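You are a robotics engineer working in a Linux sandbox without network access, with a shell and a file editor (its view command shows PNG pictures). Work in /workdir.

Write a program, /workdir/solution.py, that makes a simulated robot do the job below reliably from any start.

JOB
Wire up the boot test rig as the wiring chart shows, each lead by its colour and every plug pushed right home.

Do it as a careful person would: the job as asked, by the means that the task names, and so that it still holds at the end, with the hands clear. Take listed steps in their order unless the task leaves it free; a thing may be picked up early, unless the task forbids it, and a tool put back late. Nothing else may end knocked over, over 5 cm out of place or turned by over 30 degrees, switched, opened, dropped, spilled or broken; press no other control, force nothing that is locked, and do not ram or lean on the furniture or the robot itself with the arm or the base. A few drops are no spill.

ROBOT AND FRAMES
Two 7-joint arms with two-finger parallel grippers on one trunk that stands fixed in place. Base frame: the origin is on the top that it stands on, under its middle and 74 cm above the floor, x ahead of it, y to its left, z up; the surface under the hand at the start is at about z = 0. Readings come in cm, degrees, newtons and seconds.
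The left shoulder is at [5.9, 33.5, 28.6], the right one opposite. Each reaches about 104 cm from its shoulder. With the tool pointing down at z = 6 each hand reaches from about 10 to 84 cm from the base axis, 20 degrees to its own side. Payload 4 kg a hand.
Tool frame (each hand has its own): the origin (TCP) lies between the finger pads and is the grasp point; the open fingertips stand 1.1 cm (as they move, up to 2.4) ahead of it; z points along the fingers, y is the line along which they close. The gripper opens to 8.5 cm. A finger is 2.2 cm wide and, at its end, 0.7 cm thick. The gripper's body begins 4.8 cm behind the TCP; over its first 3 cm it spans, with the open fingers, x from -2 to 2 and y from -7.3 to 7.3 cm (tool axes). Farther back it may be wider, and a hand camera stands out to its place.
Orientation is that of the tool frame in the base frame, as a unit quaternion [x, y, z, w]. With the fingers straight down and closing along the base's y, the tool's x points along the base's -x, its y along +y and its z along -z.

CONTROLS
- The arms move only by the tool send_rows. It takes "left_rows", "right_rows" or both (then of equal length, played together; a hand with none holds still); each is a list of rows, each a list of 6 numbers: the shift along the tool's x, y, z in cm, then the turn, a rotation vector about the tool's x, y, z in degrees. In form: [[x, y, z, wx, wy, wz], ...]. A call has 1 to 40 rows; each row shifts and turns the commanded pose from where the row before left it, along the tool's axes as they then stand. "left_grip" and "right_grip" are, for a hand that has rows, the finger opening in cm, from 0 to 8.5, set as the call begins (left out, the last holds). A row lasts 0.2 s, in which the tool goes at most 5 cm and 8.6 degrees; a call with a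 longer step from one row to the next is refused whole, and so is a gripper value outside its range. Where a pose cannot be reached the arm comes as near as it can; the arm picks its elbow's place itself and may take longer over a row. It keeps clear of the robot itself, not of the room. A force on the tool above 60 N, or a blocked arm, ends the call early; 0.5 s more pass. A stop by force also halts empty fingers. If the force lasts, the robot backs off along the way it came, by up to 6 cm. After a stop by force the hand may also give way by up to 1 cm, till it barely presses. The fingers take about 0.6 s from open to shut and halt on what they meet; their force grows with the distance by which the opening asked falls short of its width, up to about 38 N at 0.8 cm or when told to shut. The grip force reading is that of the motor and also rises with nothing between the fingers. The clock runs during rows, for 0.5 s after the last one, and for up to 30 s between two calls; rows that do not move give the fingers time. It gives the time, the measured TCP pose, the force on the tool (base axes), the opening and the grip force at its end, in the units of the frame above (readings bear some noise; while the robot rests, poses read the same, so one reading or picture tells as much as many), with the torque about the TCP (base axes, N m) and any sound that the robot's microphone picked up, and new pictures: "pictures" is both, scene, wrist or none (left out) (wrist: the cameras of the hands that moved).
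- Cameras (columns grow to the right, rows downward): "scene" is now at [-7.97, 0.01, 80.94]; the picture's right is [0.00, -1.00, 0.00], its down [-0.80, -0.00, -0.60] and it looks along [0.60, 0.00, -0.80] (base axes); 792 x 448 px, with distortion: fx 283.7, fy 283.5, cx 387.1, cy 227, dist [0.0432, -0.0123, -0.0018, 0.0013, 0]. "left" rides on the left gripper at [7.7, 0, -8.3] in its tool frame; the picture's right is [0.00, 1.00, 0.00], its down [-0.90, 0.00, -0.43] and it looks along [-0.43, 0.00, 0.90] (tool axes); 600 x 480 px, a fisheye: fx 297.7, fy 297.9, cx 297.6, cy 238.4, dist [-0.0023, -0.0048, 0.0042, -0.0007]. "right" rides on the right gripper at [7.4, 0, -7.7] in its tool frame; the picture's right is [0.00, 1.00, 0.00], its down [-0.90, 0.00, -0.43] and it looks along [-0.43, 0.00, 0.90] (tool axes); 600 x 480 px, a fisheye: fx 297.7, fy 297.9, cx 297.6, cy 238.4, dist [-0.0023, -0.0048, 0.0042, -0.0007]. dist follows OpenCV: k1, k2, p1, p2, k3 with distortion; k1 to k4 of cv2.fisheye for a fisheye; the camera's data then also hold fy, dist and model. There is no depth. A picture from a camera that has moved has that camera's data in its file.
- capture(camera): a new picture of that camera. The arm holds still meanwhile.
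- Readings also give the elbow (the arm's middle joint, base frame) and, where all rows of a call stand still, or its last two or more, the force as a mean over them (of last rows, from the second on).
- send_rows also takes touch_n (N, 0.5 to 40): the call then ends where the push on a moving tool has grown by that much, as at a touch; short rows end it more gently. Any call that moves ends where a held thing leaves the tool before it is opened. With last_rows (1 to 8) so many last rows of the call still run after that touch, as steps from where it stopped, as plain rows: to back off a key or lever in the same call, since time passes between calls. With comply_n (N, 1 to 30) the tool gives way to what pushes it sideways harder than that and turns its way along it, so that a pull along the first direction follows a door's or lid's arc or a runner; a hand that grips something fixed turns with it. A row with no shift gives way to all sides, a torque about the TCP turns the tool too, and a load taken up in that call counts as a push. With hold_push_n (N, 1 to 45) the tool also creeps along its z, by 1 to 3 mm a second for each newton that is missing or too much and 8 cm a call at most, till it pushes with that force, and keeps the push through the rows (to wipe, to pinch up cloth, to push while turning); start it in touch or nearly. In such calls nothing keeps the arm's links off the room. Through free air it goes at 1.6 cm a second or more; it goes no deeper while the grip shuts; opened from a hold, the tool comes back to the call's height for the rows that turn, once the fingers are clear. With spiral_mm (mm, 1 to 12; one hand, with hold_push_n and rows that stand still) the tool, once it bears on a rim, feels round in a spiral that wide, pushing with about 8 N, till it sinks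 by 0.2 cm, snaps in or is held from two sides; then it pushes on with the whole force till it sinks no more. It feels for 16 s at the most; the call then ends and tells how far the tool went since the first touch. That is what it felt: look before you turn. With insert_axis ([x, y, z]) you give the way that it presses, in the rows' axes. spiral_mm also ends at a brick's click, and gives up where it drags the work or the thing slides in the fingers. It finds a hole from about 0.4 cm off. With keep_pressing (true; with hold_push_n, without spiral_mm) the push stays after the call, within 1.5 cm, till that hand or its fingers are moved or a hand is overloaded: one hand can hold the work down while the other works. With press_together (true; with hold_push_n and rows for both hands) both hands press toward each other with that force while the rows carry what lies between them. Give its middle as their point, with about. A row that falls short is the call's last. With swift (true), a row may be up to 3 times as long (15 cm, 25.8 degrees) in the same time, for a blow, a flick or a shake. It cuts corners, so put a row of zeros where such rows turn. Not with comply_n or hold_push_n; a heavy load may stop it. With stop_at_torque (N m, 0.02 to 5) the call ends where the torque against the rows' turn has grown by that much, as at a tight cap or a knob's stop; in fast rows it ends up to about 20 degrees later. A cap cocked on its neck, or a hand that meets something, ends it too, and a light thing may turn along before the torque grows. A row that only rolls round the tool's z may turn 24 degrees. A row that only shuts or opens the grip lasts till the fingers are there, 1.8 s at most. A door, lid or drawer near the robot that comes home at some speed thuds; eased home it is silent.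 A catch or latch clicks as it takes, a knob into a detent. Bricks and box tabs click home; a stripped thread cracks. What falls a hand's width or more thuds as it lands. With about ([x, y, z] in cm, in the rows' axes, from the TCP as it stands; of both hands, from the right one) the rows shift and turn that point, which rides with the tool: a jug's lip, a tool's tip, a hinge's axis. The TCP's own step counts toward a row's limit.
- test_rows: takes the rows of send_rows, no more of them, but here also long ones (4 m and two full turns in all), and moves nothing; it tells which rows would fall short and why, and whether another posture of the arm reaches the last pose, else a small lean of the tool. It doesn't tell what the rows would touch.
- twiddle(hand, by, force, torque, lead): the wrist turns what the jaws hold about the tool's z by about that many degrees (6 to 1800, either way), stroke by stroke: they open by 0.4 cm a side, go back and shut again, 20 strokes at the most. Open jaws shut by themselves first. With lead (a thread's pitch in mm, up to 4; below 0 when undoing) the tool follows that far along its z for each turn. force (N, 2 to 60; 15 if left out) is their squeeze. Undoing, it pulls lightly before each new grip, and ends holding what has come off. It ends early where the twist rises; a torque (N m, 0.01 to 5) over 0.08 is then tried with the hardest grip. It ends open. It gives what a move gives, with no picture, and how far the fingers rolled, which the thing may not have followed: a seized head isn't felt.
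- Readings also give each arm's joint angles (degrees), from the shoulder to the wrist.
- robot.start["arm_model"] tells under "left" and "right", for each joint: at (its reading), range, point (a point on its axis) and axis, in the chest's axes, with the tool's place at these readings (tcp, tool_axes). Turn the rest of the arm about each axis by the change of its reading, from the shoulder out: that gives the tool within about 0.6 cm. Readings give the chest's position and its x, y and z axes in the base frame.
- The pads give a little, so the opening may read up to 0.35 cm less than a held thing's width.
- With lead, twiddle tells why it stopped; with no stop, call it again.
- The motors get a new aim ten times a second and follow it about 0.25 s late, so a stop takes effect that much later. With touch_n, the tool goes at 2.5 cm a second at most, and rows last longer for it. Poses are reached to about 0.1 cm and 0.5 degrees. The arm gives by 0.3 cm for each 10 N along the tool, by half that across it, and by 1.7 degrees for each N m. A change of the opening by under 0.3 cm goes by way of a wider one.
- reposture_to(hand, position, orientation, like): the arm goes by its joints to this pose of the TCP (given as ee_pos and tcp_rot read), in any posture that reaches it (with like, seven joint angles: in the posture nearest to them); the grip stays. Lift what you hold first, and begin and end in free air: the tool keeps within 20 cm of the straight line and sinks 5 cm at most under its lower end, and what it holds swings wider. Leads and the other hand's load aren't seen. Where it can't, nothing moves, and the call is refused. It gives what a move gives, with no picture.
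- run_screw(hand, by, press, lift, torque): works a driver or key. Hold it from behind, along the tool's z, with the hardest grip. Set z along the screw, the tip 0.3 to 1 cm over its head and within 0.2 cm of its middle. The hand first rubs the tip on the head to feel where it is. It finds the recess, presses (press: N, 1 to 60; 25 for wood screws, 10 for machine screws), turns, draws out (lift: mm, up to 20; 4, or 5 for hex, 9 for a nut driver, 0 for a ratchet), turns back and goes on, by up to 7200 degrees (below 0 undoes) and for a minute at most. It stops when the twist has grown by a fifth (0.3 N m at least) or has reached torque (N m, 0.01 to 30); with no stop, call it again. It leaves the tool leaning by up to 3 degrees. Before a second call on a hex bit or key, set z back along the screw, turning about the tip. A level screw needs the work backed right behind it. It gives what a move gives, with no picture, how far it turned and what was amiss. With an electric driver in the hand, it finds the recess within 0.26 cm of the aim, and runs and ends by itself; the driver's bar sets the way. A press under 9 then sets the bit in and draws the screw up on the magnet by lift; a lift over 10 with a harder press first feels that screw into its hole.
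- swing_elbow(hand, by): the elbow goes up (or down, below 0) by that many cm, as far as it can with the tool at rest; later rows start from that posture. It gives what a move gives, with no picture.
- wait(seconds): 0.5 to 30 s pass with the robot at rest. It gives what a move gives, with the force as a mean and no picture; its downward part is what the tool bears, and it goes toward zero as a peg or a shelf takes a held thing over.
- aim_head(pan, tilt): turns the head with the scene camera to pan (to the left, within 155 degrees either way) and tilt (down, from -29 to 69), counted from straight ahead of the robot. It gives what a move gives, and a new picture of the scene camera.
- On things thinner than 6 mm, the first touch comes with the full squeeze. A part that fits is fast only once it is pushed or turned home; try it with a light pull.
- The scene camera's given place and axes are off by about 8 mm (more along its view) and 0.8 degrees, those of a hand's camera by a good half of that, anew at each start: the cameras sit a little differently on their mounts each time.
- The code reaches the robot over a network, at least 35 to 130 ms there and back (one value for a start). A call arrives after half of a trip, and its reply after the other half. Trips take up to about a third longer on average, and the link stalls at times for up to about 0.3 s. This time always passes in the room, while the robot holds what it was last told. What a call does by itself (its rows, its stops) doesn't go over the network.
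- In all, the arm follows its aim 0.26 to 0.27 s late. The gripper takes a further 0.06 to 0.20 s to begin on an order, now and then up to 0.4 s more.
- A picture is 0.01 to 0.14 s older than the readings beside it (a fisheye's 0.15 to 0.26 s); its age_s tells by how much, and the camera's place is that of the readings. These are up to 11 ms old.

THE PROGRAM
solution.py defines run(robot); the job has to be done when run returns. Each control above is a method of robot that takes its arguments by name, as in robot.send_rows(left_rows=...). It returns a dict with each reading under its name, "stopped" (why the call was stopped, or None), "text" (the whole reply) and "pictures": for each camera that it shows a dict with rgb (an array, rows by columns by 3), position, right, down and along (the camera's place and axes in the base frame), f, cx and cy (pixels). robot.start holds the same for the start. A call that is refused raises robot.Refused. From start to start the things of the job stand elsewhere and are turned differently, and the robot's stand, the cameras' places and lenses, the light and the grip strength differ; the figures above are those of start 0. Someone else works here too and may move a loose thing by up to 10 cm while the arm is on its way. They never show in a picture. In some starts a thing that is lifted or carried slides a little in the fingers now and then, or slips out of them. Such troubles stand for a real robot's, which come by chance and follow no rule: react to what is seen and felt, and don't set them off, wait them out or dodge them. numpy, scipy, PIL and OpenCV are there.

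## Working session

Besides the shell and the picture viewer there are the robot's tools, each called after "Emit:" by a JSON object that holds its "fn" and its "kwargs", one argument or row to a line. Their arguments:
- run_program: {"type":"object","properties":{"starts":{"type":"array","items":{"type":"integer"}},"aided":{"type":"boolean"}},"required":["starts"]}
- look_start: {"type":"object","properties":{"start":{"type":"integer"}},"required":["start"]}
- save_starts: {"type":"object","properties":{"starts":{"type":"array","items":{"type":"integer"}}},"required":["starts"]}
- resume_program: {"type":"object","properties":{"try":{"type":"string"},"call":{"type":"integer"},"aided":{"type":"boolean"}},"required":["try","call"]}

Start 0 reads:
time: 0.0
left_ee_pos: [43.1, 15.98, 32.52]
left_tcp_rot: [0.0, 1.0, 0.0, 0.0]
left_force: [-0.5, -0.2, -0.2]
left_torque: [0.0, -0.01, 0.02]
left_grip_width: 8.51
left_grasp_force: 0.2
left_joint angles: [-9.9, 19.8, -48.4, 86.1, 14.9, 80.8, 140.8]
left_elbow: [19.34, 35.85, 68.47]
right_ee_pos: [49.73, -21.96, 28.2]
right_tcp_rot: [0.0, 1.0, 0.0, 0.001]
right_force: [-0.1, 0.1, -0.2]
right_torque: [0.0, -0.01, 0.02]
right_grip_width: 8.52
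right_grasp_force: 0.1
right_joint angles: [-21.7, 32.0, -59.4, 84.1, 27.6, 79.5, 141.2]
right_elbow: [26.01, -41.7, 64.65]
chest position: [-0.01, -0.01, 28.57]
chest axes: [[1.0, 0.0, 0.0], [0.0, 1.0, 0.0], [0.0, 0.0, 1.0]]
head pan, tilt: [0.1, 53.2]
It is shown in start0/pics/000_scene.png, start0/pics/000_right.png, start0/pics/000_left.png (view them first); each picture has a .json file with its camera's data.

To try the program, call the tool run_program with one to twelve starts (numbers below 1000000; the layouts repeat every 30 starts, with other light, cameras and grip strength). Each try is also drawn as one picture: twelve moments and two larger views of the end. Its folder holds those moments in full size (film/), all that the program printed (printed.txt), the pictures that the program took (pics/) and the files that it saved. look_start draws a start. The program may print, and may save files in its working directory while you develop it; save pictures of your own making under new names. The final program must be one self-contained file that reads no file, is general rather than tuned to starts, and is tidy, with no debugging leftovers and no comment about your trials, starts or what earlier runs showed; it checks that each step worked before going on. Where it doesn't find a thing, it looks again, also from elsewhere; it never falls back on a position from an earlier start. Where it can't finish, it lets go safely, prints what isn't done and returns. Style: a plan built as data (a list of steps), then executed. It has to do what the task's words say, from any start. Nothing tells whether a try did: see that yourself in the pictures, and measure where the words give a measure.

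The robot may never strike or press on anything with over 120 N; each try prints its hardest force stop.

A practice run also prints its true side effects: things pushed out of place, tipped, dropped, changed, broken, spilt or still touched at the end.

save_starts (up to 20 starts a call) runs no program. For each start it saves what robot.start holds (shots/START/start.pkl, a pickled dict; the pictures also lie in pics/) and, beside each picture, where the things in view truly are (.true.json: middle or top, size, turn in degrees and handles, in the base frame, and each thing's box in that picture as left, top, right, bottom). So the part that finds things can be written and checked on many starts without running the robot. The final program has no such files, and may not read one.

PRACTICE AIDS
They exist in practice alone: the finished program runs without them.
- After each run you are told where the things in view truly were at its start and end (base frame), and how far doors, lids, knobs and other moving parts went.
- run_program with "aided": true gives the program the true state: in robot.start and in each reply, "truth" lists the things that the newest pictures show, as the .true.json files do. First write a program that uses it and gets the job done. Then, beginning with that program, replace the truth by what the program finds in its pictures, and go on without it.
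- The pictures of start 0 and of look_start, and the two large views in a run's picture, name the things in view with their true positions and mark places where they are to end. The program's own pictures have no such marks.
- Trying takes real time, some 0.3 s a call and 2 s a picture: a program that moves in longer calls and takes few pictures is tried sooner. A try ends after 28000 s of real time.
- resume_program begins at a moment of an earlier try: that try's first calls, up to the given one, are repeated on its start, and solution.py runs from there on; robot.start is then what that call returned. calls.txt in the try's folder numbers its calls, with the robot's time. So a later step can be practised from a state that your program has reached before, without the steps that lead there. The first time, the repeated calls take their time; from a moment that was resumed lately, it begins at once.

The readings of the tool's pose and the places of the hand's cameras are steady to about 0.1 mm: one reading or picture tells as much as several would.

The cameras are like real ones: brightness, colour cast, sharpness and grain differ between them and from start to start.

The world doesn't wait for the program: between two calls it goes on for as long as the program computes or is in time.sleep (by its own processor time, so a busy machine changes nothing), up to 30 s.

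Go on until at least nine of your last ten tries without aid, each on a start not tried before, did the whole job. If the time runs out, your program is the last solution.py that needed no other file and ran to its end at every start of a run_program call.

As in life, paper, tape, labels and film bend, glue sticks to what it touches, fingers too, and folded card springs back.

```bash
cd /workdir; ls -laR . | head -50; cat start0/pics/*.json; nproc; free -g
```

```text
.:
total 16
drwxr-xr-x  4 agent agent 4096 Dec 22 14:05 .
drwxr-xr-x 22 root  root  4096 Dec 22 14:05 ..
drwxr-xr-x  2 agent agent 4096 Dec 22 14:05 pics
drwxr-xr-x  3 agent agent 4096 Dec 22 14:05 start0

./pics:
total 8
drwxr-xr-x 2 agent agent 4096 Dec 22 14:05 .
drwxr-xr-x 4 agent agent 4096 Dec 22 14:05 ..

./start0:
total 12
drwxr-xr-x 3 agent agent 4096 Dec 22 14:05 .
drwxr-xr-x 4 agent agent 4096 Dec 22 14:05 ..
drwxr-xr-x 2 agent agent 4096 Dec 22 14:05 pics

./start0/pics:
total 1156
drwxr-xr-x 2 agent agent   4096 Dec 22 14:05 .
drwxr-xr-x 3 agent agent   4096 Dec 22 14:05 ..
-rw-r--r-- 1 agent agent    270 Jan  1  1970 000_left.json
-rw-r--r-- 1 agent agent 366057 Jan  1  1970 000_left.png
-rw-r--r-- 1 agent agent    269 Jan  1  1970 000_right.json
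-rw-r--r-- 1 agent agent 352500 Jan  1  1970 000_right.png
-rw-r--r-- 1 agent agent    270 Jan  1  1970 000_scene.json
-rw-r--r-- 1 agent agent 434195 Jan  1  1970 000_scene.png
{"position": [35.4, 15.99, 40.85], "right": [0.0012, 1.0, 0.0001], "down": [0.9026, -0.0012, 0.4304], "along": [0.4304, -0.0005, -0.9026], "f": 297.7, "cx": 297.6, "cy": 238.4, "fy": 297.9, "dist": [-0.0023, -0.0048, 0.0042, -0.0007], "model": "fisheye", "age_s": 0.201}{"position": [42.35, -21.93, 35.87], "right": [0.0017, 1.0, 0.001], "down": [0.9021, -0.002, 0.4317], "along": [0.4317, 0.0001, -0.9021], "f": 297.7, "cx": 297.6, "cy": 238.4, "fy": 297.9, "dist": [-0.0023, -0.0048, 0.0042, -0.0007], "model": "fisheye", "age_s": 0.201}{"position": [-7.97, 0.01, 80.94], "right": [0.0016, -1.0, 0.0], "down": [-0.8003, -0.0012, -0.5996], "along": [0.5996, 0.0009, -0.8003], "f": 283.7, "cx": 387.1, "cy": 227.0, "fy": 283.5, "dist": [0.0432, -0.0123, -0.0018, 0.0013, 0], "model": "radial", "age_s": 0.045}2
               total        used        free      shared  buff/cache   available
Mem:               3           0           3           0           0           3
Swap:              0           0           0
```

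View /workdir/start0/pics/000_scene.png

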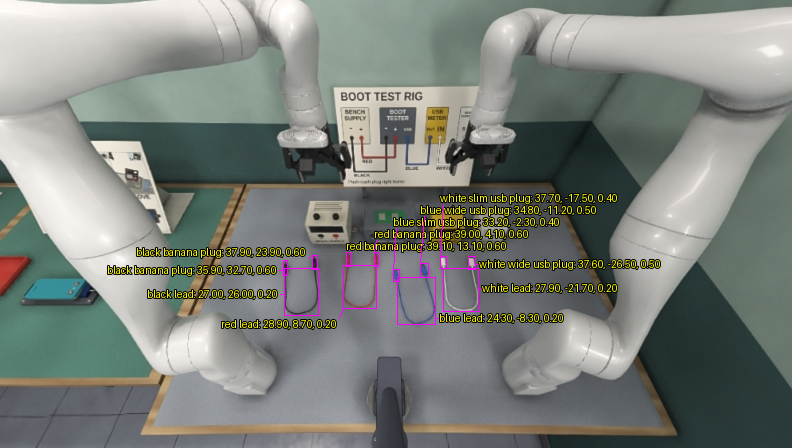

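View /workdir/start0/pics/000_right.png

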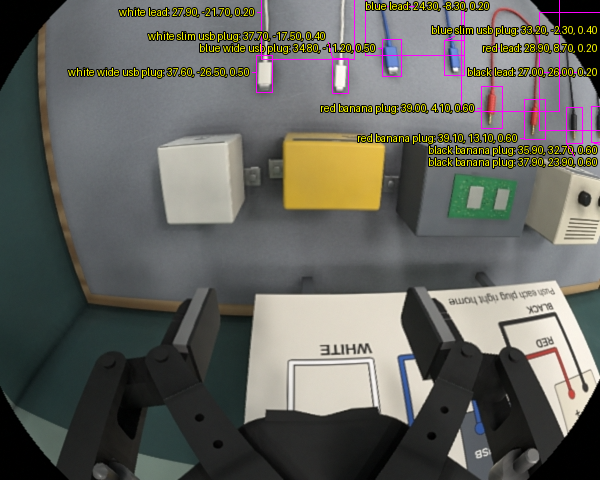

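View /workdir/start0/pics/000_left.png

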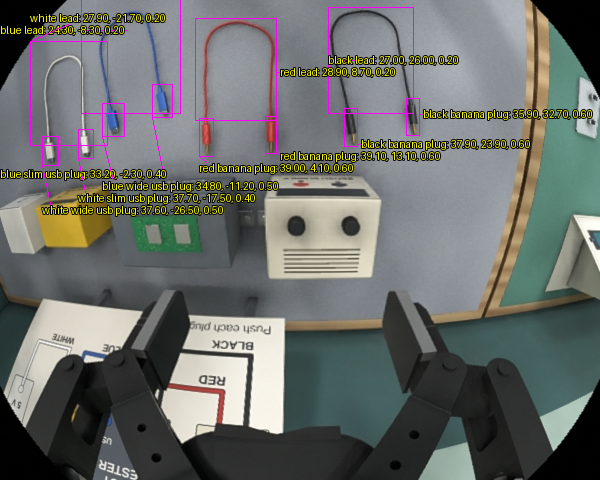

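Emit:
{"fn": "save_starts", "kwargs": {
  "starts": [0,1,2,3,4,5,6,7,8,9,10,11,12,13,14,15,16,17,18,19]
}}

```text
shots/0: start.pkl, pics/000_scene.true.json, pics/000_right.true.json, pics/000_left.true.json
shots/1: start.pkl, pics/000_scene.true.json, pics/000_right.true.json, pics/000_left.true.json
shots/2: start.pkl, pics/000_scene.true.json, pics/000_right.true.json, pics/000_left.true.json
shots/3: start.pkl, pics/000_scene.true.json, pics/000_right.true.json, pics/000_left.true.json
shots/4: start.pkl, pics/000_scene.true.json, pics/000_right.true.json, pics/000_left.true.json
shots/5: start.pkl, pics/000_scene.true.json, pics/000_right.true.json, pics/000_left.true.json
shots/6: start.pkl, pics/000_scene.true.json, pics/000_right.true.json, pics/000_left.true.json
shots/7: start.pkl, pics/000_scene.true.json, pics/000_right.true.json, pics/000_left.true.json
shots/8: start.pkl, pics/000_scene.true.json, pics/000_right.true.json, pics/000_left.true.json
shots/9: start.pkl, pics/000_scene.true.json, pics/000_right.true.json, pics/000_left.true.json
shots/10: start.pkl, pics/000_scene.true.json, pics/000_right.true.json, pics/000_left.true.json
shots/11: start.pkl, pics/000_scene.true.json, pics/000_right.true.json, pics/000_left.true.json
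shots/12: start.pkl, pics/000_scene.true.json, pics/000_right.true.json, pics/000_left.true.json
shots/13: start.pkl, pics/000_scene.true.json, pics/000_right.true.json, pics/000_left.true.json
shots/14: start.pkl, pics/000_scene.true.json, pics/000_right.true.json, pics/000_left.true.json
shots/15: start.pkl, pics/000_scene.true.json, pics/000_right.true.json, pics/000_left.true.json
shots/16: start.pkl, pics/000_scene.true.json, pics/000_right.true.json, pics/000_left.true.json
shots/17: start.pkl, pics/000_scene.true.json, pics/000_right.true.json, pics/000_left.true.json
shots/18: start.pkl, pics/000_scene.true.json, pics/000_right.true.json, pics/000_left.true.json
shots/19: start.pkl, pics/000_scene.true.json, pics/000_right.true.json, pics/000_left.true.json
```

Emit:
{"fn": "look_start", "kwargs": {
  "start": 1
}}

```text
time: 0.0
left_ee_pos: [35.11, 13.5, 38.23]
left_tcp_rot: [0.0, 1.0, 0.0, 0.0]
left_force: [-0.8, 0.4, -0.2]
left_torque: [0.02, -0.02, 0.03]
left_grip_width: 8.54
left_grasp_force: 0.1
left_joint angles: [11.4, 6.2, -25.2, 86.8, 2.6, 87.7, 143.4]
left_elbow: [10.2, 32.71, 70.45]
right_ee_pos: [41.96, -18.83, 36.87]
right_tcp_rot: [0.0, 1.0, 0.0, 0.0]
right_force: [-0.9, -0.5, 0.2]
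right_torque: [0.01, 0.0, 0.02]
right_grip_width: 8.49
right_grasp_force: 0.1
right_joint angles: [-14.4, 14.8, -47.3, 82.9, 10.8, 87.0, 147.5]
right_elbow: [15.74, -36.01, 69.31]
chest position: [0.01, 0.02, 28.56]
chest axes: [[1.0, 0.0, 0.0], [0.0, 1.0, 0.0], [0.0, 0.0, 1.0]]
head pan, tilt: [4.2, 61.1]
pictures: runs/002_start1/pics/000_scene.png, runs/002_start1/pics/000_right.png, runs/002_start1/pics/000_left.png
```

```bash
cd /workdir; ls -R shots/0; cat shots/0/pics/000_scene.true.json; python3 -c "
import pickle
d=pickle.load(open('shots/0/start.pkl','rb'))
for k,v in d.items():
    if k=='pictures':
        for c,p in v.items(): print(c,{a:(b if a!='rgb' else b.shape) for a,b in p.items()})
    else: print(k,repr(v))
"; python3 -c "import cv2,scipy,numpy,sys;print(cv2.__version__,scipy.__version__,numpy.__version__,sys.version)"; pip list 2>/dev/null
```

```text
shots/0:
pics
start.pkl

shots/0/pics:
000_left.json
000_left.png
000_left.true.json
000_right.json
000_right.png
000_right.true.json
000_scene.json
000_scene.png
000_scene.true.json
{"time_s": 0.0, "things": [{"name": "black lead", "centre": [27.0, 26.0, 0.2], "corners": [[35.6, 23.4, 0.6], [33.6, 32.1, 0.6], [21.8, 28.5, 0.2], [23.0, 21.9, 0.2]], "top_z": 0.6, "box": [284, 268, 318, 315]}, {"name": "black banana plug", "centre": [35.9, 32.7, 0.6], "size": [1.2, 1.2, 5.2], "yaw": -77.0, "tilt": 90, "foot_top_z": [0.0, 1.2], "box": [283, 260, 287, 275]}, {"name": "black banana plug", "centre": [37.9, 23.9, 0.6], "size": [1.2, 1.2, 5.2], "yaw": -77.0, "tilt": 90, "foot_top_z": [0.0, 1.2], "box": [312, 255, 317, 269]}, {"name": "red lead", "centre": [28.9, 8.7, 0.2], "corners": [[36.6, 4.2, 0.6], [36.7, 13.2, 0.6], [24.8, 12.5, 0.2], [23.9, 5.4, 0.2]], "top_z": 0.6, "box": [343, 265, 376, 308]}, {"name":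 "red banana plug", "centre": [39.1, 13.1, 0.6], "size": [1.2, 1.2, 5.2], "yaw": -90.0, "tilt": 90, "foot_top_z": [0.0, 1.2], "box": [346, 252, 350, 266]}, {"name": "red banana plug", "centre": [39.0, 4.1, 0.6], "size": [1.2, 1.2, 5.2], "yaw": -90.0, "tilt": 90, "foot_top_z": [0.0, 1.2], "box": [374, 252, 378, 266]}, {"name": "blue lead", "centre": [24.3, -8.3, 0.2], "corners": [[32.7, -11.5, 0.5], [31.3, -2.6, 0.4], [19.0, -5.9, 0.2], [20.5, -12.4, 0.2]], "top_z": 0.5, "box": [397, 277, 435, 324]}, {"name": "blue slim usb plug", "centre": [33.2, -2.3, 0.4], "size": [1.3, 0.8, 4.2], "yaw": -81.0, "tilt": 90, "foot_top_z": [0.0, 0.8], "box": [393, 269, 399, 281]}, {"name": "blue wide usb plug", "centre": [34.8, -11.2, 0.5], "size": [1.6, 0.9, 4.5], "yaw": -81.0, "tilt": 90, "foot_top_z": [0.0, 0.9], "box": [420, 263, 428, 277]}, {"name": "white lead", "centre": [27.9, -21.7, 0.2], "corners": [[35.8, -17.4, 0.4], [23.4, -18.1, 0.2], [22.9, -24.8, 0.2], [35.5, -26.4, 0.5]], "top_z": 0.5, "box": [443, 268, 478, 311]}, {"name": "white slim usb plug", "centre": [37.7, -17.5, 0.4], "size": [1.3, 0.8, 4.2], "yaw": -92.0, "tilt": 90, "foot_top_z": [0.0, 0.8], "box": [440, 256, 446, 268]}, {"name": "white wide usb plug", "centre": [37.6, -26.5, 0.5], "size": [1.6, 0.9, 4.5], "yaw": -92.0, "tilt": 90, "foot_top_z": [0.0, 0.9], "box": [468, 256, 475, 269]}]}stopped None
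text 'time: 0.0\nleft_ee_pos: [43.1, 15.98, 32.52]\nleft_tcp_rot: [0.0, 1.0, 0.0, 0.0]\nleft_force: [-0.5, -0.2, -0.2]\nleft_torque: [0.0, -0.01, 0.02]\nleft_grip_width: 8.51\nleft_grasp_force: 0.2\nleft_joint angles: [-9.9, 19.8, -48.4, 86.1, 14.9, 80.8, 140.8]\nleft_elbow: [19.34, 35.85, 68.47]\nright_ee_pos: [49.73, -21.96, 28.2]\nright_tcp_rot: [0.0, 1.0, 0.0, 0.001]\nright_force: [-0.1, 0.1, -0.2]\nright_torque: [0.0, -0.01, 0.02]\nright_grip_width: 8.52\nright_grasp_force: 0.1\nright_joint angles: [-21.7, 32.0, -59.4, 84.1, 27.6, 79.5, 141.2]\nright_elbow: [26.01, -41.7, 64.65]\nchest position: [-0.01, -0.01, 28.57]\nchest axes: [[1.0, 0.0, 0.0], [0.0, 1.0, 0.0], [0.0, 0.0, 1.0]]\nhead pan, tilt: [0.1, 53.2]'
time 0.0
left_ee_pos [43.1, 15.98, 32.52]
left_tcp_rot [0.0, 1.0, 0.0, 0.0]
left_force [-0.5, -0.2, -0.2]
left_torque [0.0, -0.01, 0.02]
left_grip_width 8.51
left_grasp_force 0.2
left_joint angles [-9.9, 19.8, -48.4, 86.1, 14.9, 80.8, 140.8]
left_elbow [19.34, 35.85, 68.47]
right_ee_pos [49.73, -21.96, 28.2]
right_tcp_rot [0.0, 1.0, 0.0, 0.001]
right_force [-0.1, 0.1, -0.2]
right_torque [0.0, -0.01, 0.02]
right_grip_width 8.52
right_grasp_force 0.1
right_joint angles [-21.7, 32.0, -59.4, 84.1, 27.6, 79.5, 141.2]
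right_elbow [26.01, -41.7, 64.65]
chest position [-0.01, -0.01, 28.57]
chest axes [[1.0, 0.0, 0.0], [0.0, 1.0, 0.0], [0.0, 0.0, 1.0]]
head pan, tilt [0.1, 53.2]
scene {'position': array([-7.970e+00,  1.000e-02,  8.094e+01]), 'right': array([ 0.0016, -1.    ,  0.    ]), 'down': array([-0.8003, -0.0012, -0.5996]), 'along': array([ 0.5996,  0.0009, -0.8003]), 'f': 283.7, 'cx': 387.1, 'cy': 227.0, 'fy': 283.5, 'dist': array([ 0.0432, -0.0123, -0.0018,  0.0013,  0.    ]), 'model': 'radial', 'age_s': 0.045, 'rgb': (448, 792, 3)}
right {'position': array([ 42.35, -21.93,  35.87]), 'right': array([0.0017, 1.    , 0.001 ]), 'down': array([ 0.9021, -0.002 ,  0.4317]), 'along': array([ 4.317e-01,  1.000e-04, -9.021e-01]), 'f': 297.7, 'cx': 297.6, 'cy': 238.4, 'fy': 297.9, 'dist': array([-0.0023, -0.0048,  0.0042, -0.0007]), 'model': 'fisheye', 'age_s': 0.201, 'rgb': (480, 600, 3)}
left {'position': array([35.4 , 15.99, 40.85]), 'right': array([1.2e-03, 1.0e+00, 1.0e-04]), 'down': array([ 0.9026, -0.0012,  0.4304]), 'along': array([ 4.304e-01, -5.000e-04, -9.026e-01]), 'f': 297.7, 'cx': 297.6, 'cy': 238.4, 'fy': 297.9, 'dist': array([-0.0023, -0.0048,  0.0042, -0.0007]), 'model': 'fisheye', 'age_s': 0.201, 'rgb': (480, 600, 3)}
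arm_model {'left': {'at': [-9.92, 19.8, -48.44, 86.09, 14.87, 80.79, 140.79], 'range': [[-175.0, 175.0], [-126.0, 126.0], [-175.0, 175.0], [2.0, 145.0], [-175.0, 175.0], [-117.0, 117.0], [-175.0, 175.0]], 'point': [[6.0, 33.0, -12.83], [5.91, 33.53, 0.0], [12.82, 35.38, 19.8], [19.47, 36.12, 39.75], [35.04, 22.62, 36.58], [43.13, 15.99, 34.88], [43.11, 15.98, 18.14]], 'axis': [[0.0, 0.0, -1.0], [-0.1723, 0.985, 0.0], [0.3336, 0.0583, 0.9409], [0.5792, 0.7748, -0.2534], [0.7648, -0.6241, -0.1601], [0.6322, 0.7748, -0.0001], [-0.0001, 0.0, -1.0]], 'slides': [False, False, False, False, False, False, False], 'tcp': [43.11, 15.98, 3.93], 'tool_axes': [[-1.0, 0.0001, 0.0001], [0.0001, 1.0, 0.0], [-0.0001, 0.0, -1.0]]}, 'right': {'at': [-21.69, 31.95, -59.36, 84.13, 27.59, 79.48, 141.17], 'range': [[-175.0, 175.0], [-126.0, 126.0], [-175.0, 175.0], [2.0, 145.0], [-175.0, 175.0], [-117.0, 117.0], [-175.0, 175.0]], 'point': [[6.0, -33.0, -12.83], [5.8, -33.5, 0.0], [15.91, -38.21, 17.85], [25.94, -41.85, 36.0], [41.6, -28.53, 32.5], [49.71, -21.99, 30.58], [49.72, -21.97, 13.83]], 'axis': [[0.0, 0.0, 1.0], [0.3697, 0.9292, 0.0], [-0.4917, 0.1956, -0.8485], [-0.4899, 0.7434, 0.4553], [-0.7664, -0.6162, 0.1816], [-0.6267, 0.7793, -0.0002], [-0.001, -0.0005, 1.0]], 'slides': [False, False, False, False, False, False, False], 'tcp': [49.73, -21.96, -0.37], 'tool_axes': [[-1.0, 0.0005, -0.001], [0.0005, 1.0, 0.0005], [0.001, 0.0005, -1.0]]}}
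4.12.0 1.16.1 2.3.5 3.13.15 (main, Aug  5 2026, 12:25:43) [GCC 15.3.0]
```

Emit:
{"fn": "save_starts", "kwargs": {
  "starts": [20,21,22,23,24,25,26,27,28,29]
}}

```text
shots/20: start.pkl, pics/000_scene.true.json, pics/000_right.true.json, pics/000_left.true.json
shots/21: start.pkl, pics/000_scene.true.json, pics/000_right.true.json, pics/000_left.true.json
shots/22: start.pkl, pics/000_scene.true.json, pics/000_right.true.json, pics/000_left.true.json
shots/23: start.pkl, pics/000_scene.true.json, pics/000_right.true.json, pics/000_left.true.json
shots/24: start.pkl, pics/000_scene.true.json, pics/000_right.true.json, pics/000_left.true.json
shots/25: start.pkl, pics/000_scene.true.json, pics/000_right.true.json, pics/000_left.true.json
shots/26: start.pkl, pics/000_scene.true.json, pics/000_right.true.json, pics/000_left.true.json
shots/27: start.pkl, pics/000_scene.true.json, pics/000_right.true.json, pics/000_left.true.json
shots/28: start.pkl, pics/000_scene.true.json, pics/000_right.true.json, pics/000_left.true.json
shots/29: start.pkl, pics/000_scene.true.json, pics/000_right.true.json, pics/000_left.true.json
```

View /workdir/runs/002_start1/pics/000_scene.png

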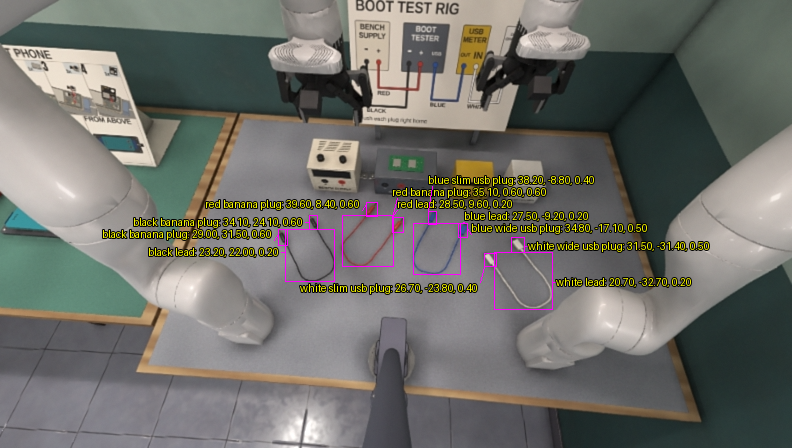

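```bash
cd /workdir; mkdir -p tmp; cat > tmp/mont.py <<'E'
import pickle,numpy as np,cv2
for part in range(2):
    tiles=[]
    for s in range(part*15,part*15+15):
        d=pickle.load(open(f'shots/{s}/start.pkl','rb'))
        im=d['pictures']['scene']['rgb'][:,:,::-1]
        t=im[0:380,190:610].copy()
        cv2.putText(t,str(s),(5,25),0,0.8,(0,255,255),2)
        tiles.append(t)
    cv2.imwrite(f'tmp/m{part}.png',np.vstack([np.hstack(tiles[i*5:i*5+5]) for i in range(3)]))
E
python3 tmp/mont.py; python3 - <<'E'
import json,pickle
for s in range(30):
    t=json.load(open(f'/workdir/shots/{s}/pics/000_scene.true.json'))['things']
    d=pickle.load(open(f'/workdir/shots/{s}/start.pkl','rb'))
    print(s,d['left_ee_pos'],d['right_ee_pos'],d['head pan, tilt'],d['chest position'])
    print('    ',' | '.join(f"{x['name'].replace(' plug','')} {x['centre'][0]},{x['centre'][1]},{x.get('yaw')}" for x in t if 'plug' in x['name']), [x['name'] for x in t if 'plug' not in x['name'] and 'lead' not in x['name']])
E
```

```text
0 [43.1, 15.98, 32.52] [49.73, -21.96, 28.2] [0.1, 53.2] [-0.01, -0.01, 28.57]
     black banana 35.9,32.7,-77.0 | black banana 37.9,23.9,-77.0 | red banana 39.1,13.1,-90.0 | red banana 39.0,4.1,-90.0 | blue slim usb 33.2,-2.3,-81.0 | blue wide usb 34.8,-11.2,-81.0 | white slim usb 37.7,-17.5,-92.0 | white wide usb 37.6,-26.5,-92.0 []
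1 [35.11, 13.5, 38.23] [41.96, -18.83, 36.87] [4.2, 61.1] [0.01, 0.02, 28.56]
     black banana 29.0,31.5,-55.0 | black banana 34.1,24.1,-55.0 | red banana 39.6,8.4,-120.0 | red banana 35.1,0.6,-120.0 | blue slim usb 38.2,-8.8,-113.0 | blue wide usb 34.8,-17.1,-113.0 | white slim usb 26.7,-23.8,-59.0 | white wide usb 31.5,-31.4,-59.0 []
2 [53.68, 8.55, 32.87] [35.5, -29.22, 36.57] [-2.6, 68.8] [-0.0, -0.01, 28.58]
     black banana 30.1,24.9,-95.0 | black banana 29.2,15.9,-95.0 | red banana 25.1,10.0,-98.0 | red banana 23.8,1.1,-98.0 | blue slim usb 21.1,-6.0,-87.0 | blue wide usb 21.7,-15.0,-87.0 | white slim usb 27.4,-25.6,-76.0 | white wide usb 29.6,-34.3,-76.0 []
3 [43.09, 16.06, 30.32] [41.68, -19.41, 34.69] [-4.1, 60.7] [0.0, 0.01, 28.59]
     black banana 34.4,27.2,-83.0 | black banana 35.5,18.3,-83.0 | red banana 37.4,13.0,-82.0 | red banana 38.5,4.0,-82.0 | blue slim usb 39.5,-8.5,-82.0 | blue wide usb 40.9,-17.4,-82.0 | white slim usb 24.6,-25.6,-56.0 | white wide usb 29.8,-33.0,-56.0 []
4 [36.18, 10.31, 35.19] [46.61, -27.99, 35.95] [-6.7, 60.3] [-0.01, -0.0, 28.58]
     black banana 40.0,26.8,-126.0 | black banana 34.7,19.5,-126.0 | red banana 41.1,10.5,-112.0 | red banana 37.7,2.1,-112.0 | blue slim usb 36.6,-2.4,-104.0 | blue wide usb 34.5,-11.1,-104.0 | white slim usb 36.1,-25.7,-104.0 | white wide usb 34.1,-34.5,-104.0 []
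5 [44.08, 13.08, 32.82] [39.35, -23.83, 36.86] [6.9, 62.9] [0.01, -0.02, 28.57]
     black banana 31.4,32.2,-82.0 | black banana 32.6,23.3,-82.0 | red banana 38.0,5.7,-107.0 | red banana 35.3,-2.9,-107.0 | blue slim usb 26.5,-1.4,-64.0 | blue wide usb 30.5,-9.5,-64.0 | white slim usb 38.2,-30.0,-89.0 | white wide usb 38.6,-39.0,-89.0 []
6 [54.16, 4.35, 30.43] [35.69, -28.98, 34.6] [-15.4, 64.1] [-0.01, 0.0, 28.57]
     black banana 34.1,31.1,-87.0 | black banana 34.6,22.1,-87.0 | red banana 32.6,12.4,-99.0 | red banana 31.2,3.5,-99.0 | blue slim usb 26.2,-9.3,-57.0 | blue wide usb 31.3,-16.7,-57.0 | white slim usb 28.9,-30.1,-100.0 | white wide usb 27.4,-39.0,-100.0 []
7 [45.4, 7.23, 36.3] [34.88, -29.93, 34.73] [-13.3, 61.9] [-0.0, 0.0, 28.58]
     black banana 34.3,23.0,-103.0 | black banana 32.2,14.2,-103.0 | red banana 32.1,-0.4,-76.0 | red banana 34.4,-9.1,-76.0 | blue slim usb 24.1,-4.4,-92.0 | blue wide usb 23.6,-13.4,-94.0 | white slim usb 27.5,-27.2,-57.0 | white wide usb 32.4,-34.7,-57.0 []
8 [53.98, 6.17, 31.35] [37.21, -27.02, 37.36] [-10.5, 65.0] [0.0, -0.01, 28.57]
     black banana 22.5,21.9,-93.0 | black banana 21.9,12.9,-93.0 | red banana 28.9,0.3,-80.0 | red banana 30.5,-8.5,-80.0 | blue slim usb 35.9,-17.7,-121.0 | blue wide usb 31.4,-25.5,-121.0 | white slim usb 31.1,-32.3,-116.0 | white wide usb 27.2,-40.4,-116.0 []
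9 [50.28, 36.0, 35.54] [35.46, -12.54, 37.94] [-12.2, 65.8] [-0.03, 0.01, 28.58]
     black banana 35.4,22.0,-105.0 | black banana 33.2,13.2,-105.0 | red banana 24.9,13.7,-75.0 | red banana 27.2,5.0,-75.0 | blue slim usb 30.6,-5.7,-123.0 | blue wide usb 25.8,-13.4,-123.0 | white slim usb 26.8,-19.0,-79.0 | white wide usb 28.6,-27.8,-79.0 []
10 [44.37, 46.05, 32.31] [37.6, 1.12, 29.59] [-6.8, 67.0] [0.0, 0.0, 28.58]
     black banana 31.7,40.2,-96.0 | black banana 30.7,31.3,-96.0 | red banana 23.1,20.6,-69.0 | red banana 26.0,12.2,-68.0 | blue slim usb 27.8,5.2,-108.0 | blue wide usb 24.6,-3.2,-112.0 | white slim usb 26.6,-18.3,-125.0 | white wide usb 21.5,-25.8,-125.0 []
11 [36.88, 7.57, 38.19] [36.62, -27.87, 35.14] [-8.7, 59.7] [-0.0, -0.0, 28.57]
     black banana 32.4,22.2,-55.0 | black banana 37.6,14.9,-55.0 | red banana 30.8,9.1,-59.0 | red banana 35.4,1.4,-59.0 | blue slim usb 34.4,-14.4,-98.0 | blue wide usb 33.2,-23.3,-98.0 | white slim usb 28.5,-30.4,-55.0 | white wide usb 33.7,-37.7,-55.0 []
12 [41.91, 18.94, 31.35] [47.23, -26.93, 32.27] [-7.0, 59.7] [-0.01, -0.0, 28.58]
     black banana 37.0,29.8,-91.0 | black banana 36.8,20.8,-91.0 | red banana 35.7,16.3,-72.0 | red banana 38.5,7.7,-72.0 | blue slim usb 39.8,-9.4,-103.0 | blue wide usb 38.0,-18.3,-103.0 | white slim usb 30.4,-28.1,-78.0 | white wide usb 32.4,-36.9,-78.0 []
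13 [41.94, 18.88, 28.51] [35.93, -11.17, 37.39] [5.7, 62.2] [-0.0, -0.02, 28.58]
     black banana 32.1,32.5,-106.0 | black banana 29.6,23.8,-106.0 | red banana 37.8,21.2,-73.0 | red banana 40.4,12.6,-73.0 | blue slim usb 32.6,-1.6,-86.0 | blue wide usb 33.4,-10.5,-86.0 | white slim usb 25.3,-13.3,-87.0 | white wide usb 25.9,-22.3,-87.0 []
14 [38.31, 25.41, 32.32] [43.3, -15.46, 34.9] [0.5, 60.2] [0.01, 0.01, 28.58]
     black banana 36.3,31.4,-75.0 | black banana 38.6,22.7,-75.0 | red banana 36.6,13.4,-75.0 | red banana 38.9,4.8,-75.0 | blue slim usb 32.1,4.1,-115.0 | blue wide usb 28.4,-4.1,-115.0 | white slim usb 36.4,-8.3,-117.0 | white wide usb 32.4,-16.4,-117.0 []
15 [45.96, -1.79, 38.3] [40.94, -35.76, 29.12] [-2.1, 54.6] [0.01, -0.01, 28.59]
     black banana 39.0,27.7,-85.0 | black banana 39.8,18.7,-85.0 | red banana 32.2,-4.2,-122.0 | red banana 27.4,-11.9,-122.0 | blue slim usb 35.3,-18.3,-103.0 | blue wide usb 33.4,-27.1,-103.0 | white slim usb 29.9,-37.5,-125.0 | white wide usb 24.9,-45.0,-125.0 []
16 [45.15, 8.61, 31.3] [37.65, -26.38, 34.81] [-2.1, 59.9] [0.01, -0.0, 28.57]
     black banana 33.6,28.2,-91.0 | black banana 33.4,19.2,-91.0 | red banana 38.0,5.1,-81.0 | red banana 39.4,-3.8,-81.0 | blue slim usb 32.0,-4.0,-66.0 | blue wide usb 35.7,-12.3,-67.0 | white slim usb 30.6,-25.4,-85.0 | white wide usb 31.5,-34.4,-85.0 []
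17 [42.86, 16.63, 27.94] [42.31, -18.0, 31.53] [9.6, 68.8] [-0.01, -0.02, 28.56]
     black banana 20.1,24.9,-54.0 | black banana 25.4,17.6,-54.0 | red banana 24.3,4.6,-56.0 | red banana 29.4,-2.8,-56.0 | blue slim usb 22.0,-3.8,-87.0 | blue wide usb 22.6,-12.8,-87.0 | white slim usb 30.0,-15.0,-92.0 | white wide usb 29.7,-24.0,-92.0 []
18 [43.43, 15.11, 30.31] [41.09, -20.68, 36.1] [-13.4, 65.7] [0.0, -0.01, 28.57]
     black banana 38.3,25.6,-85.0 | black banana 39.0,16.6,-85.0 | red banana 31.4,8.9,-83.0 | red banana 32.5,0.0,-83.0 | blue slim usb 37.2,-12.5,-92.0 | blue wide usb 37.1,-21.5,-94.0 | white slim usb 40.2,-17.8,-112.0 | white wide usb 36.5,-26.1,-106.0 []
19 [45.18, 8.59, 31.56] [35.82, -28.82, 37.64] [15.7, 64.7] [-0.01, -0.02, 28.58]
     black banana 37.7,29.6,-123.0 | black banana 32.7,22.0,-123.0 | red banana 34.5,15.1,-78.0 | red banana 36.3,6.3,-78.0 | blue slim usb 28.5,-5.3,-118.0 | blue wide usb 24.4,-13.3,-118.0 | white slim usb 35.3,-25.9,-102.0 | white wide usb 33.5,-34.7,-102.0 []
20 [42.21, 18.24, 31.89] [42.36, -17.89, 36.96] [7.1, 62.1] [0.0, 0.0, 28.58]
     black banana 35.6,32.3,-87.0 | black banana 36.0,23.3,-87.0 | red banana 39.2,16.7,-107.0 | red banana 36.7,8.1,-107.0 | blue slim usb 36.7,-9.0,-127.0 | blue wide usb 31.4,-16.2,-127.0 | white slim usb 32.1,-21.6,-97.0 | white wide usb 31.1,-30.6,-97.0 []
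21 [42.62, 17.26, 31.11] [47.79, -25.92, 31.77] [-24.0, 62.7] [-0.01, -0.0, 28.58]
     black banana 27.6,25.8,-87.0 | black banana 28.2,17.6,-83.0 | red banana 36.8,16.6,-87.0 | red banana 37.2,7.6,-87.0 | blue slim usb 32.3,-6.9,-64.0 | blue wide usb 36.3,-14.9,-64.0 | white slim usb 28.2,-19.3,-96.0 | white wide usb 27.4,-28.3,-96.0 []
22 [43.58, 14.67, 34.36] [46.38, -28.36, 28.04] [17.5, 57.6] [0.01, 0.01, 28.6]
     black banana 24.2,27.2,-77.0 | black banana 26.2,18.4,-77.0 | red banana 28.1,7.9,-58.0 | red banana 32.4,-0.7,-62.0 | blue slim usb 40.8,1.5,-108.0 | blue wide usb 38.2,-7.1,-108.0 | white slim usb 37.9,-14.2,-90.0 | white wide usb 38.1,-23.2,-90.0 []
23 [45.25, 30.15, 27.84] [43.72, -14.21, 28.44] [22.7, 60.9] [0.01, 0.01, 28.56]
     black banana 28.6,22.4,-75.0 | black banana 30.8,13.7,-75.0 | red banana 31.0,17.3,-85.0 | red banana 31.8,8.3,-85.0 | blue slim usb 34.8,-3.6,-119.0 | blue wide usb 30.5,-11.5,-119.0 | white slim usb 30.6,-18.6,-65.0 | white wide usb 34.5,-26.6,-65.0 []
24 [43.62, 14.53, 35.64] [48.87, -23.73, 30.83] [-8.5, 60.6] [0.0, -0.0, 28.59]
     black banana 31.4,28.9,-60.0 | black banana 35.8,21.1,-62.0 | red banana 38.8,15.7,-91.0 | red banana 38.4,6.6,-93.0 | blue slim usb 33.3,-3.0,-60.0 | blue wide usb 37.9,-10.7,-60.0 | white slim usb 34.3,-27.6,-59.0 | white wide usb 39.0,-35.3,-59.0 []
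25 [45.57, 6.22, 36.87] [38.62, -25.02, 36.67] [-13.9, 63.1] [0.01, 0.02, 28.59]
     black banana 26.9,21.5,-77.0 | black banana 28.9,12.8,-77.0 | red banana 34.9,-0.3,-113.0 | red banana 31.3,-8.6,-113.0 | blue slim usb 39.4,-18.0,-118.0 | blue wide usb 35.3,-26.1,-118.0 | white slim usb 35.0,-32.8,-110.0 | white wide usb 32.1,-41.3,-110.0 []
26 [45.9, 2.75, 38.29] [36.58, -27.9, 33.57] [4.5, 60.1] [-0.02, 0.01, 28.57]
     black banana 27.6,23.2,-118.0 | black banana 23.3,15.3,-118.0 | red banana 28.0,7.8,-98.0 | red banana 26.7,-1.1,-98.0 | blue slim usb 29.9,-13.1,-120.0 | blue wide usb 25.5,-21.0,-120.0 | white slim usb 25.7,-26.5,-65.0 | white wide usb 29.7,-34.6,-65.0 []
27 [43.21, 15.72, 34.4] [47.58, -26.25, 30.88] [-3.9, 62.0] [0.01, 0.0, 28.58]
     black banana 24.1,25.3,-92.0 | black banana 23.8,16.3,-92.0 | red banana 34.0,6.6,-83.0 | red banana 35.1,-2.3,-83.0 | blue slim usb 23.8,-6.0,-67.0 | blue wide usb 27.4,-14.3,-67.0 | white slim usb 29.0,-28.5,-120.0 | white wide usb 24.6,-36.4,-120.0 []
28 [54.17, 4.34, 32.28] [40.92, -35.78, 32.52] [5.7, 55.9] [0.0, 0.01, 28.56]
     black banana 32.4,22.0,-73.0 | black banana 35.0,13.4,-73.0 | red banana 34.4,6.1,-97.0 | red banana 33.3,-2.8,-97.0 | blue slim usb 31.0,-17.2,-97.0 | blue wide usb 29.4,-25.8,-96.0 | white slim usb 28.6,-31.3,-122.0 | white wide usb 23.9,-38.9,-123.0 []
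29 [47.79, 25.89, 27.96] [42.86, -16.64, 33.74] [14.6, 66.7] [0.02, -0.01, 28.6]
     black banana 32.6,32.2,-113.0 | black banana 29.2,23.9,-113.0 | red banana 39.5,19.0,-109.0 | red banana 36.5,10.5,-109.0 | blue slim usb 36.8,-2.9,-92.0 | blue wide usb 36.5,-11.9,-92.0 | white slim usb 35.0,-22.2,-116.0 | white wide usb 31.2,-30.3,-116.0 []
```

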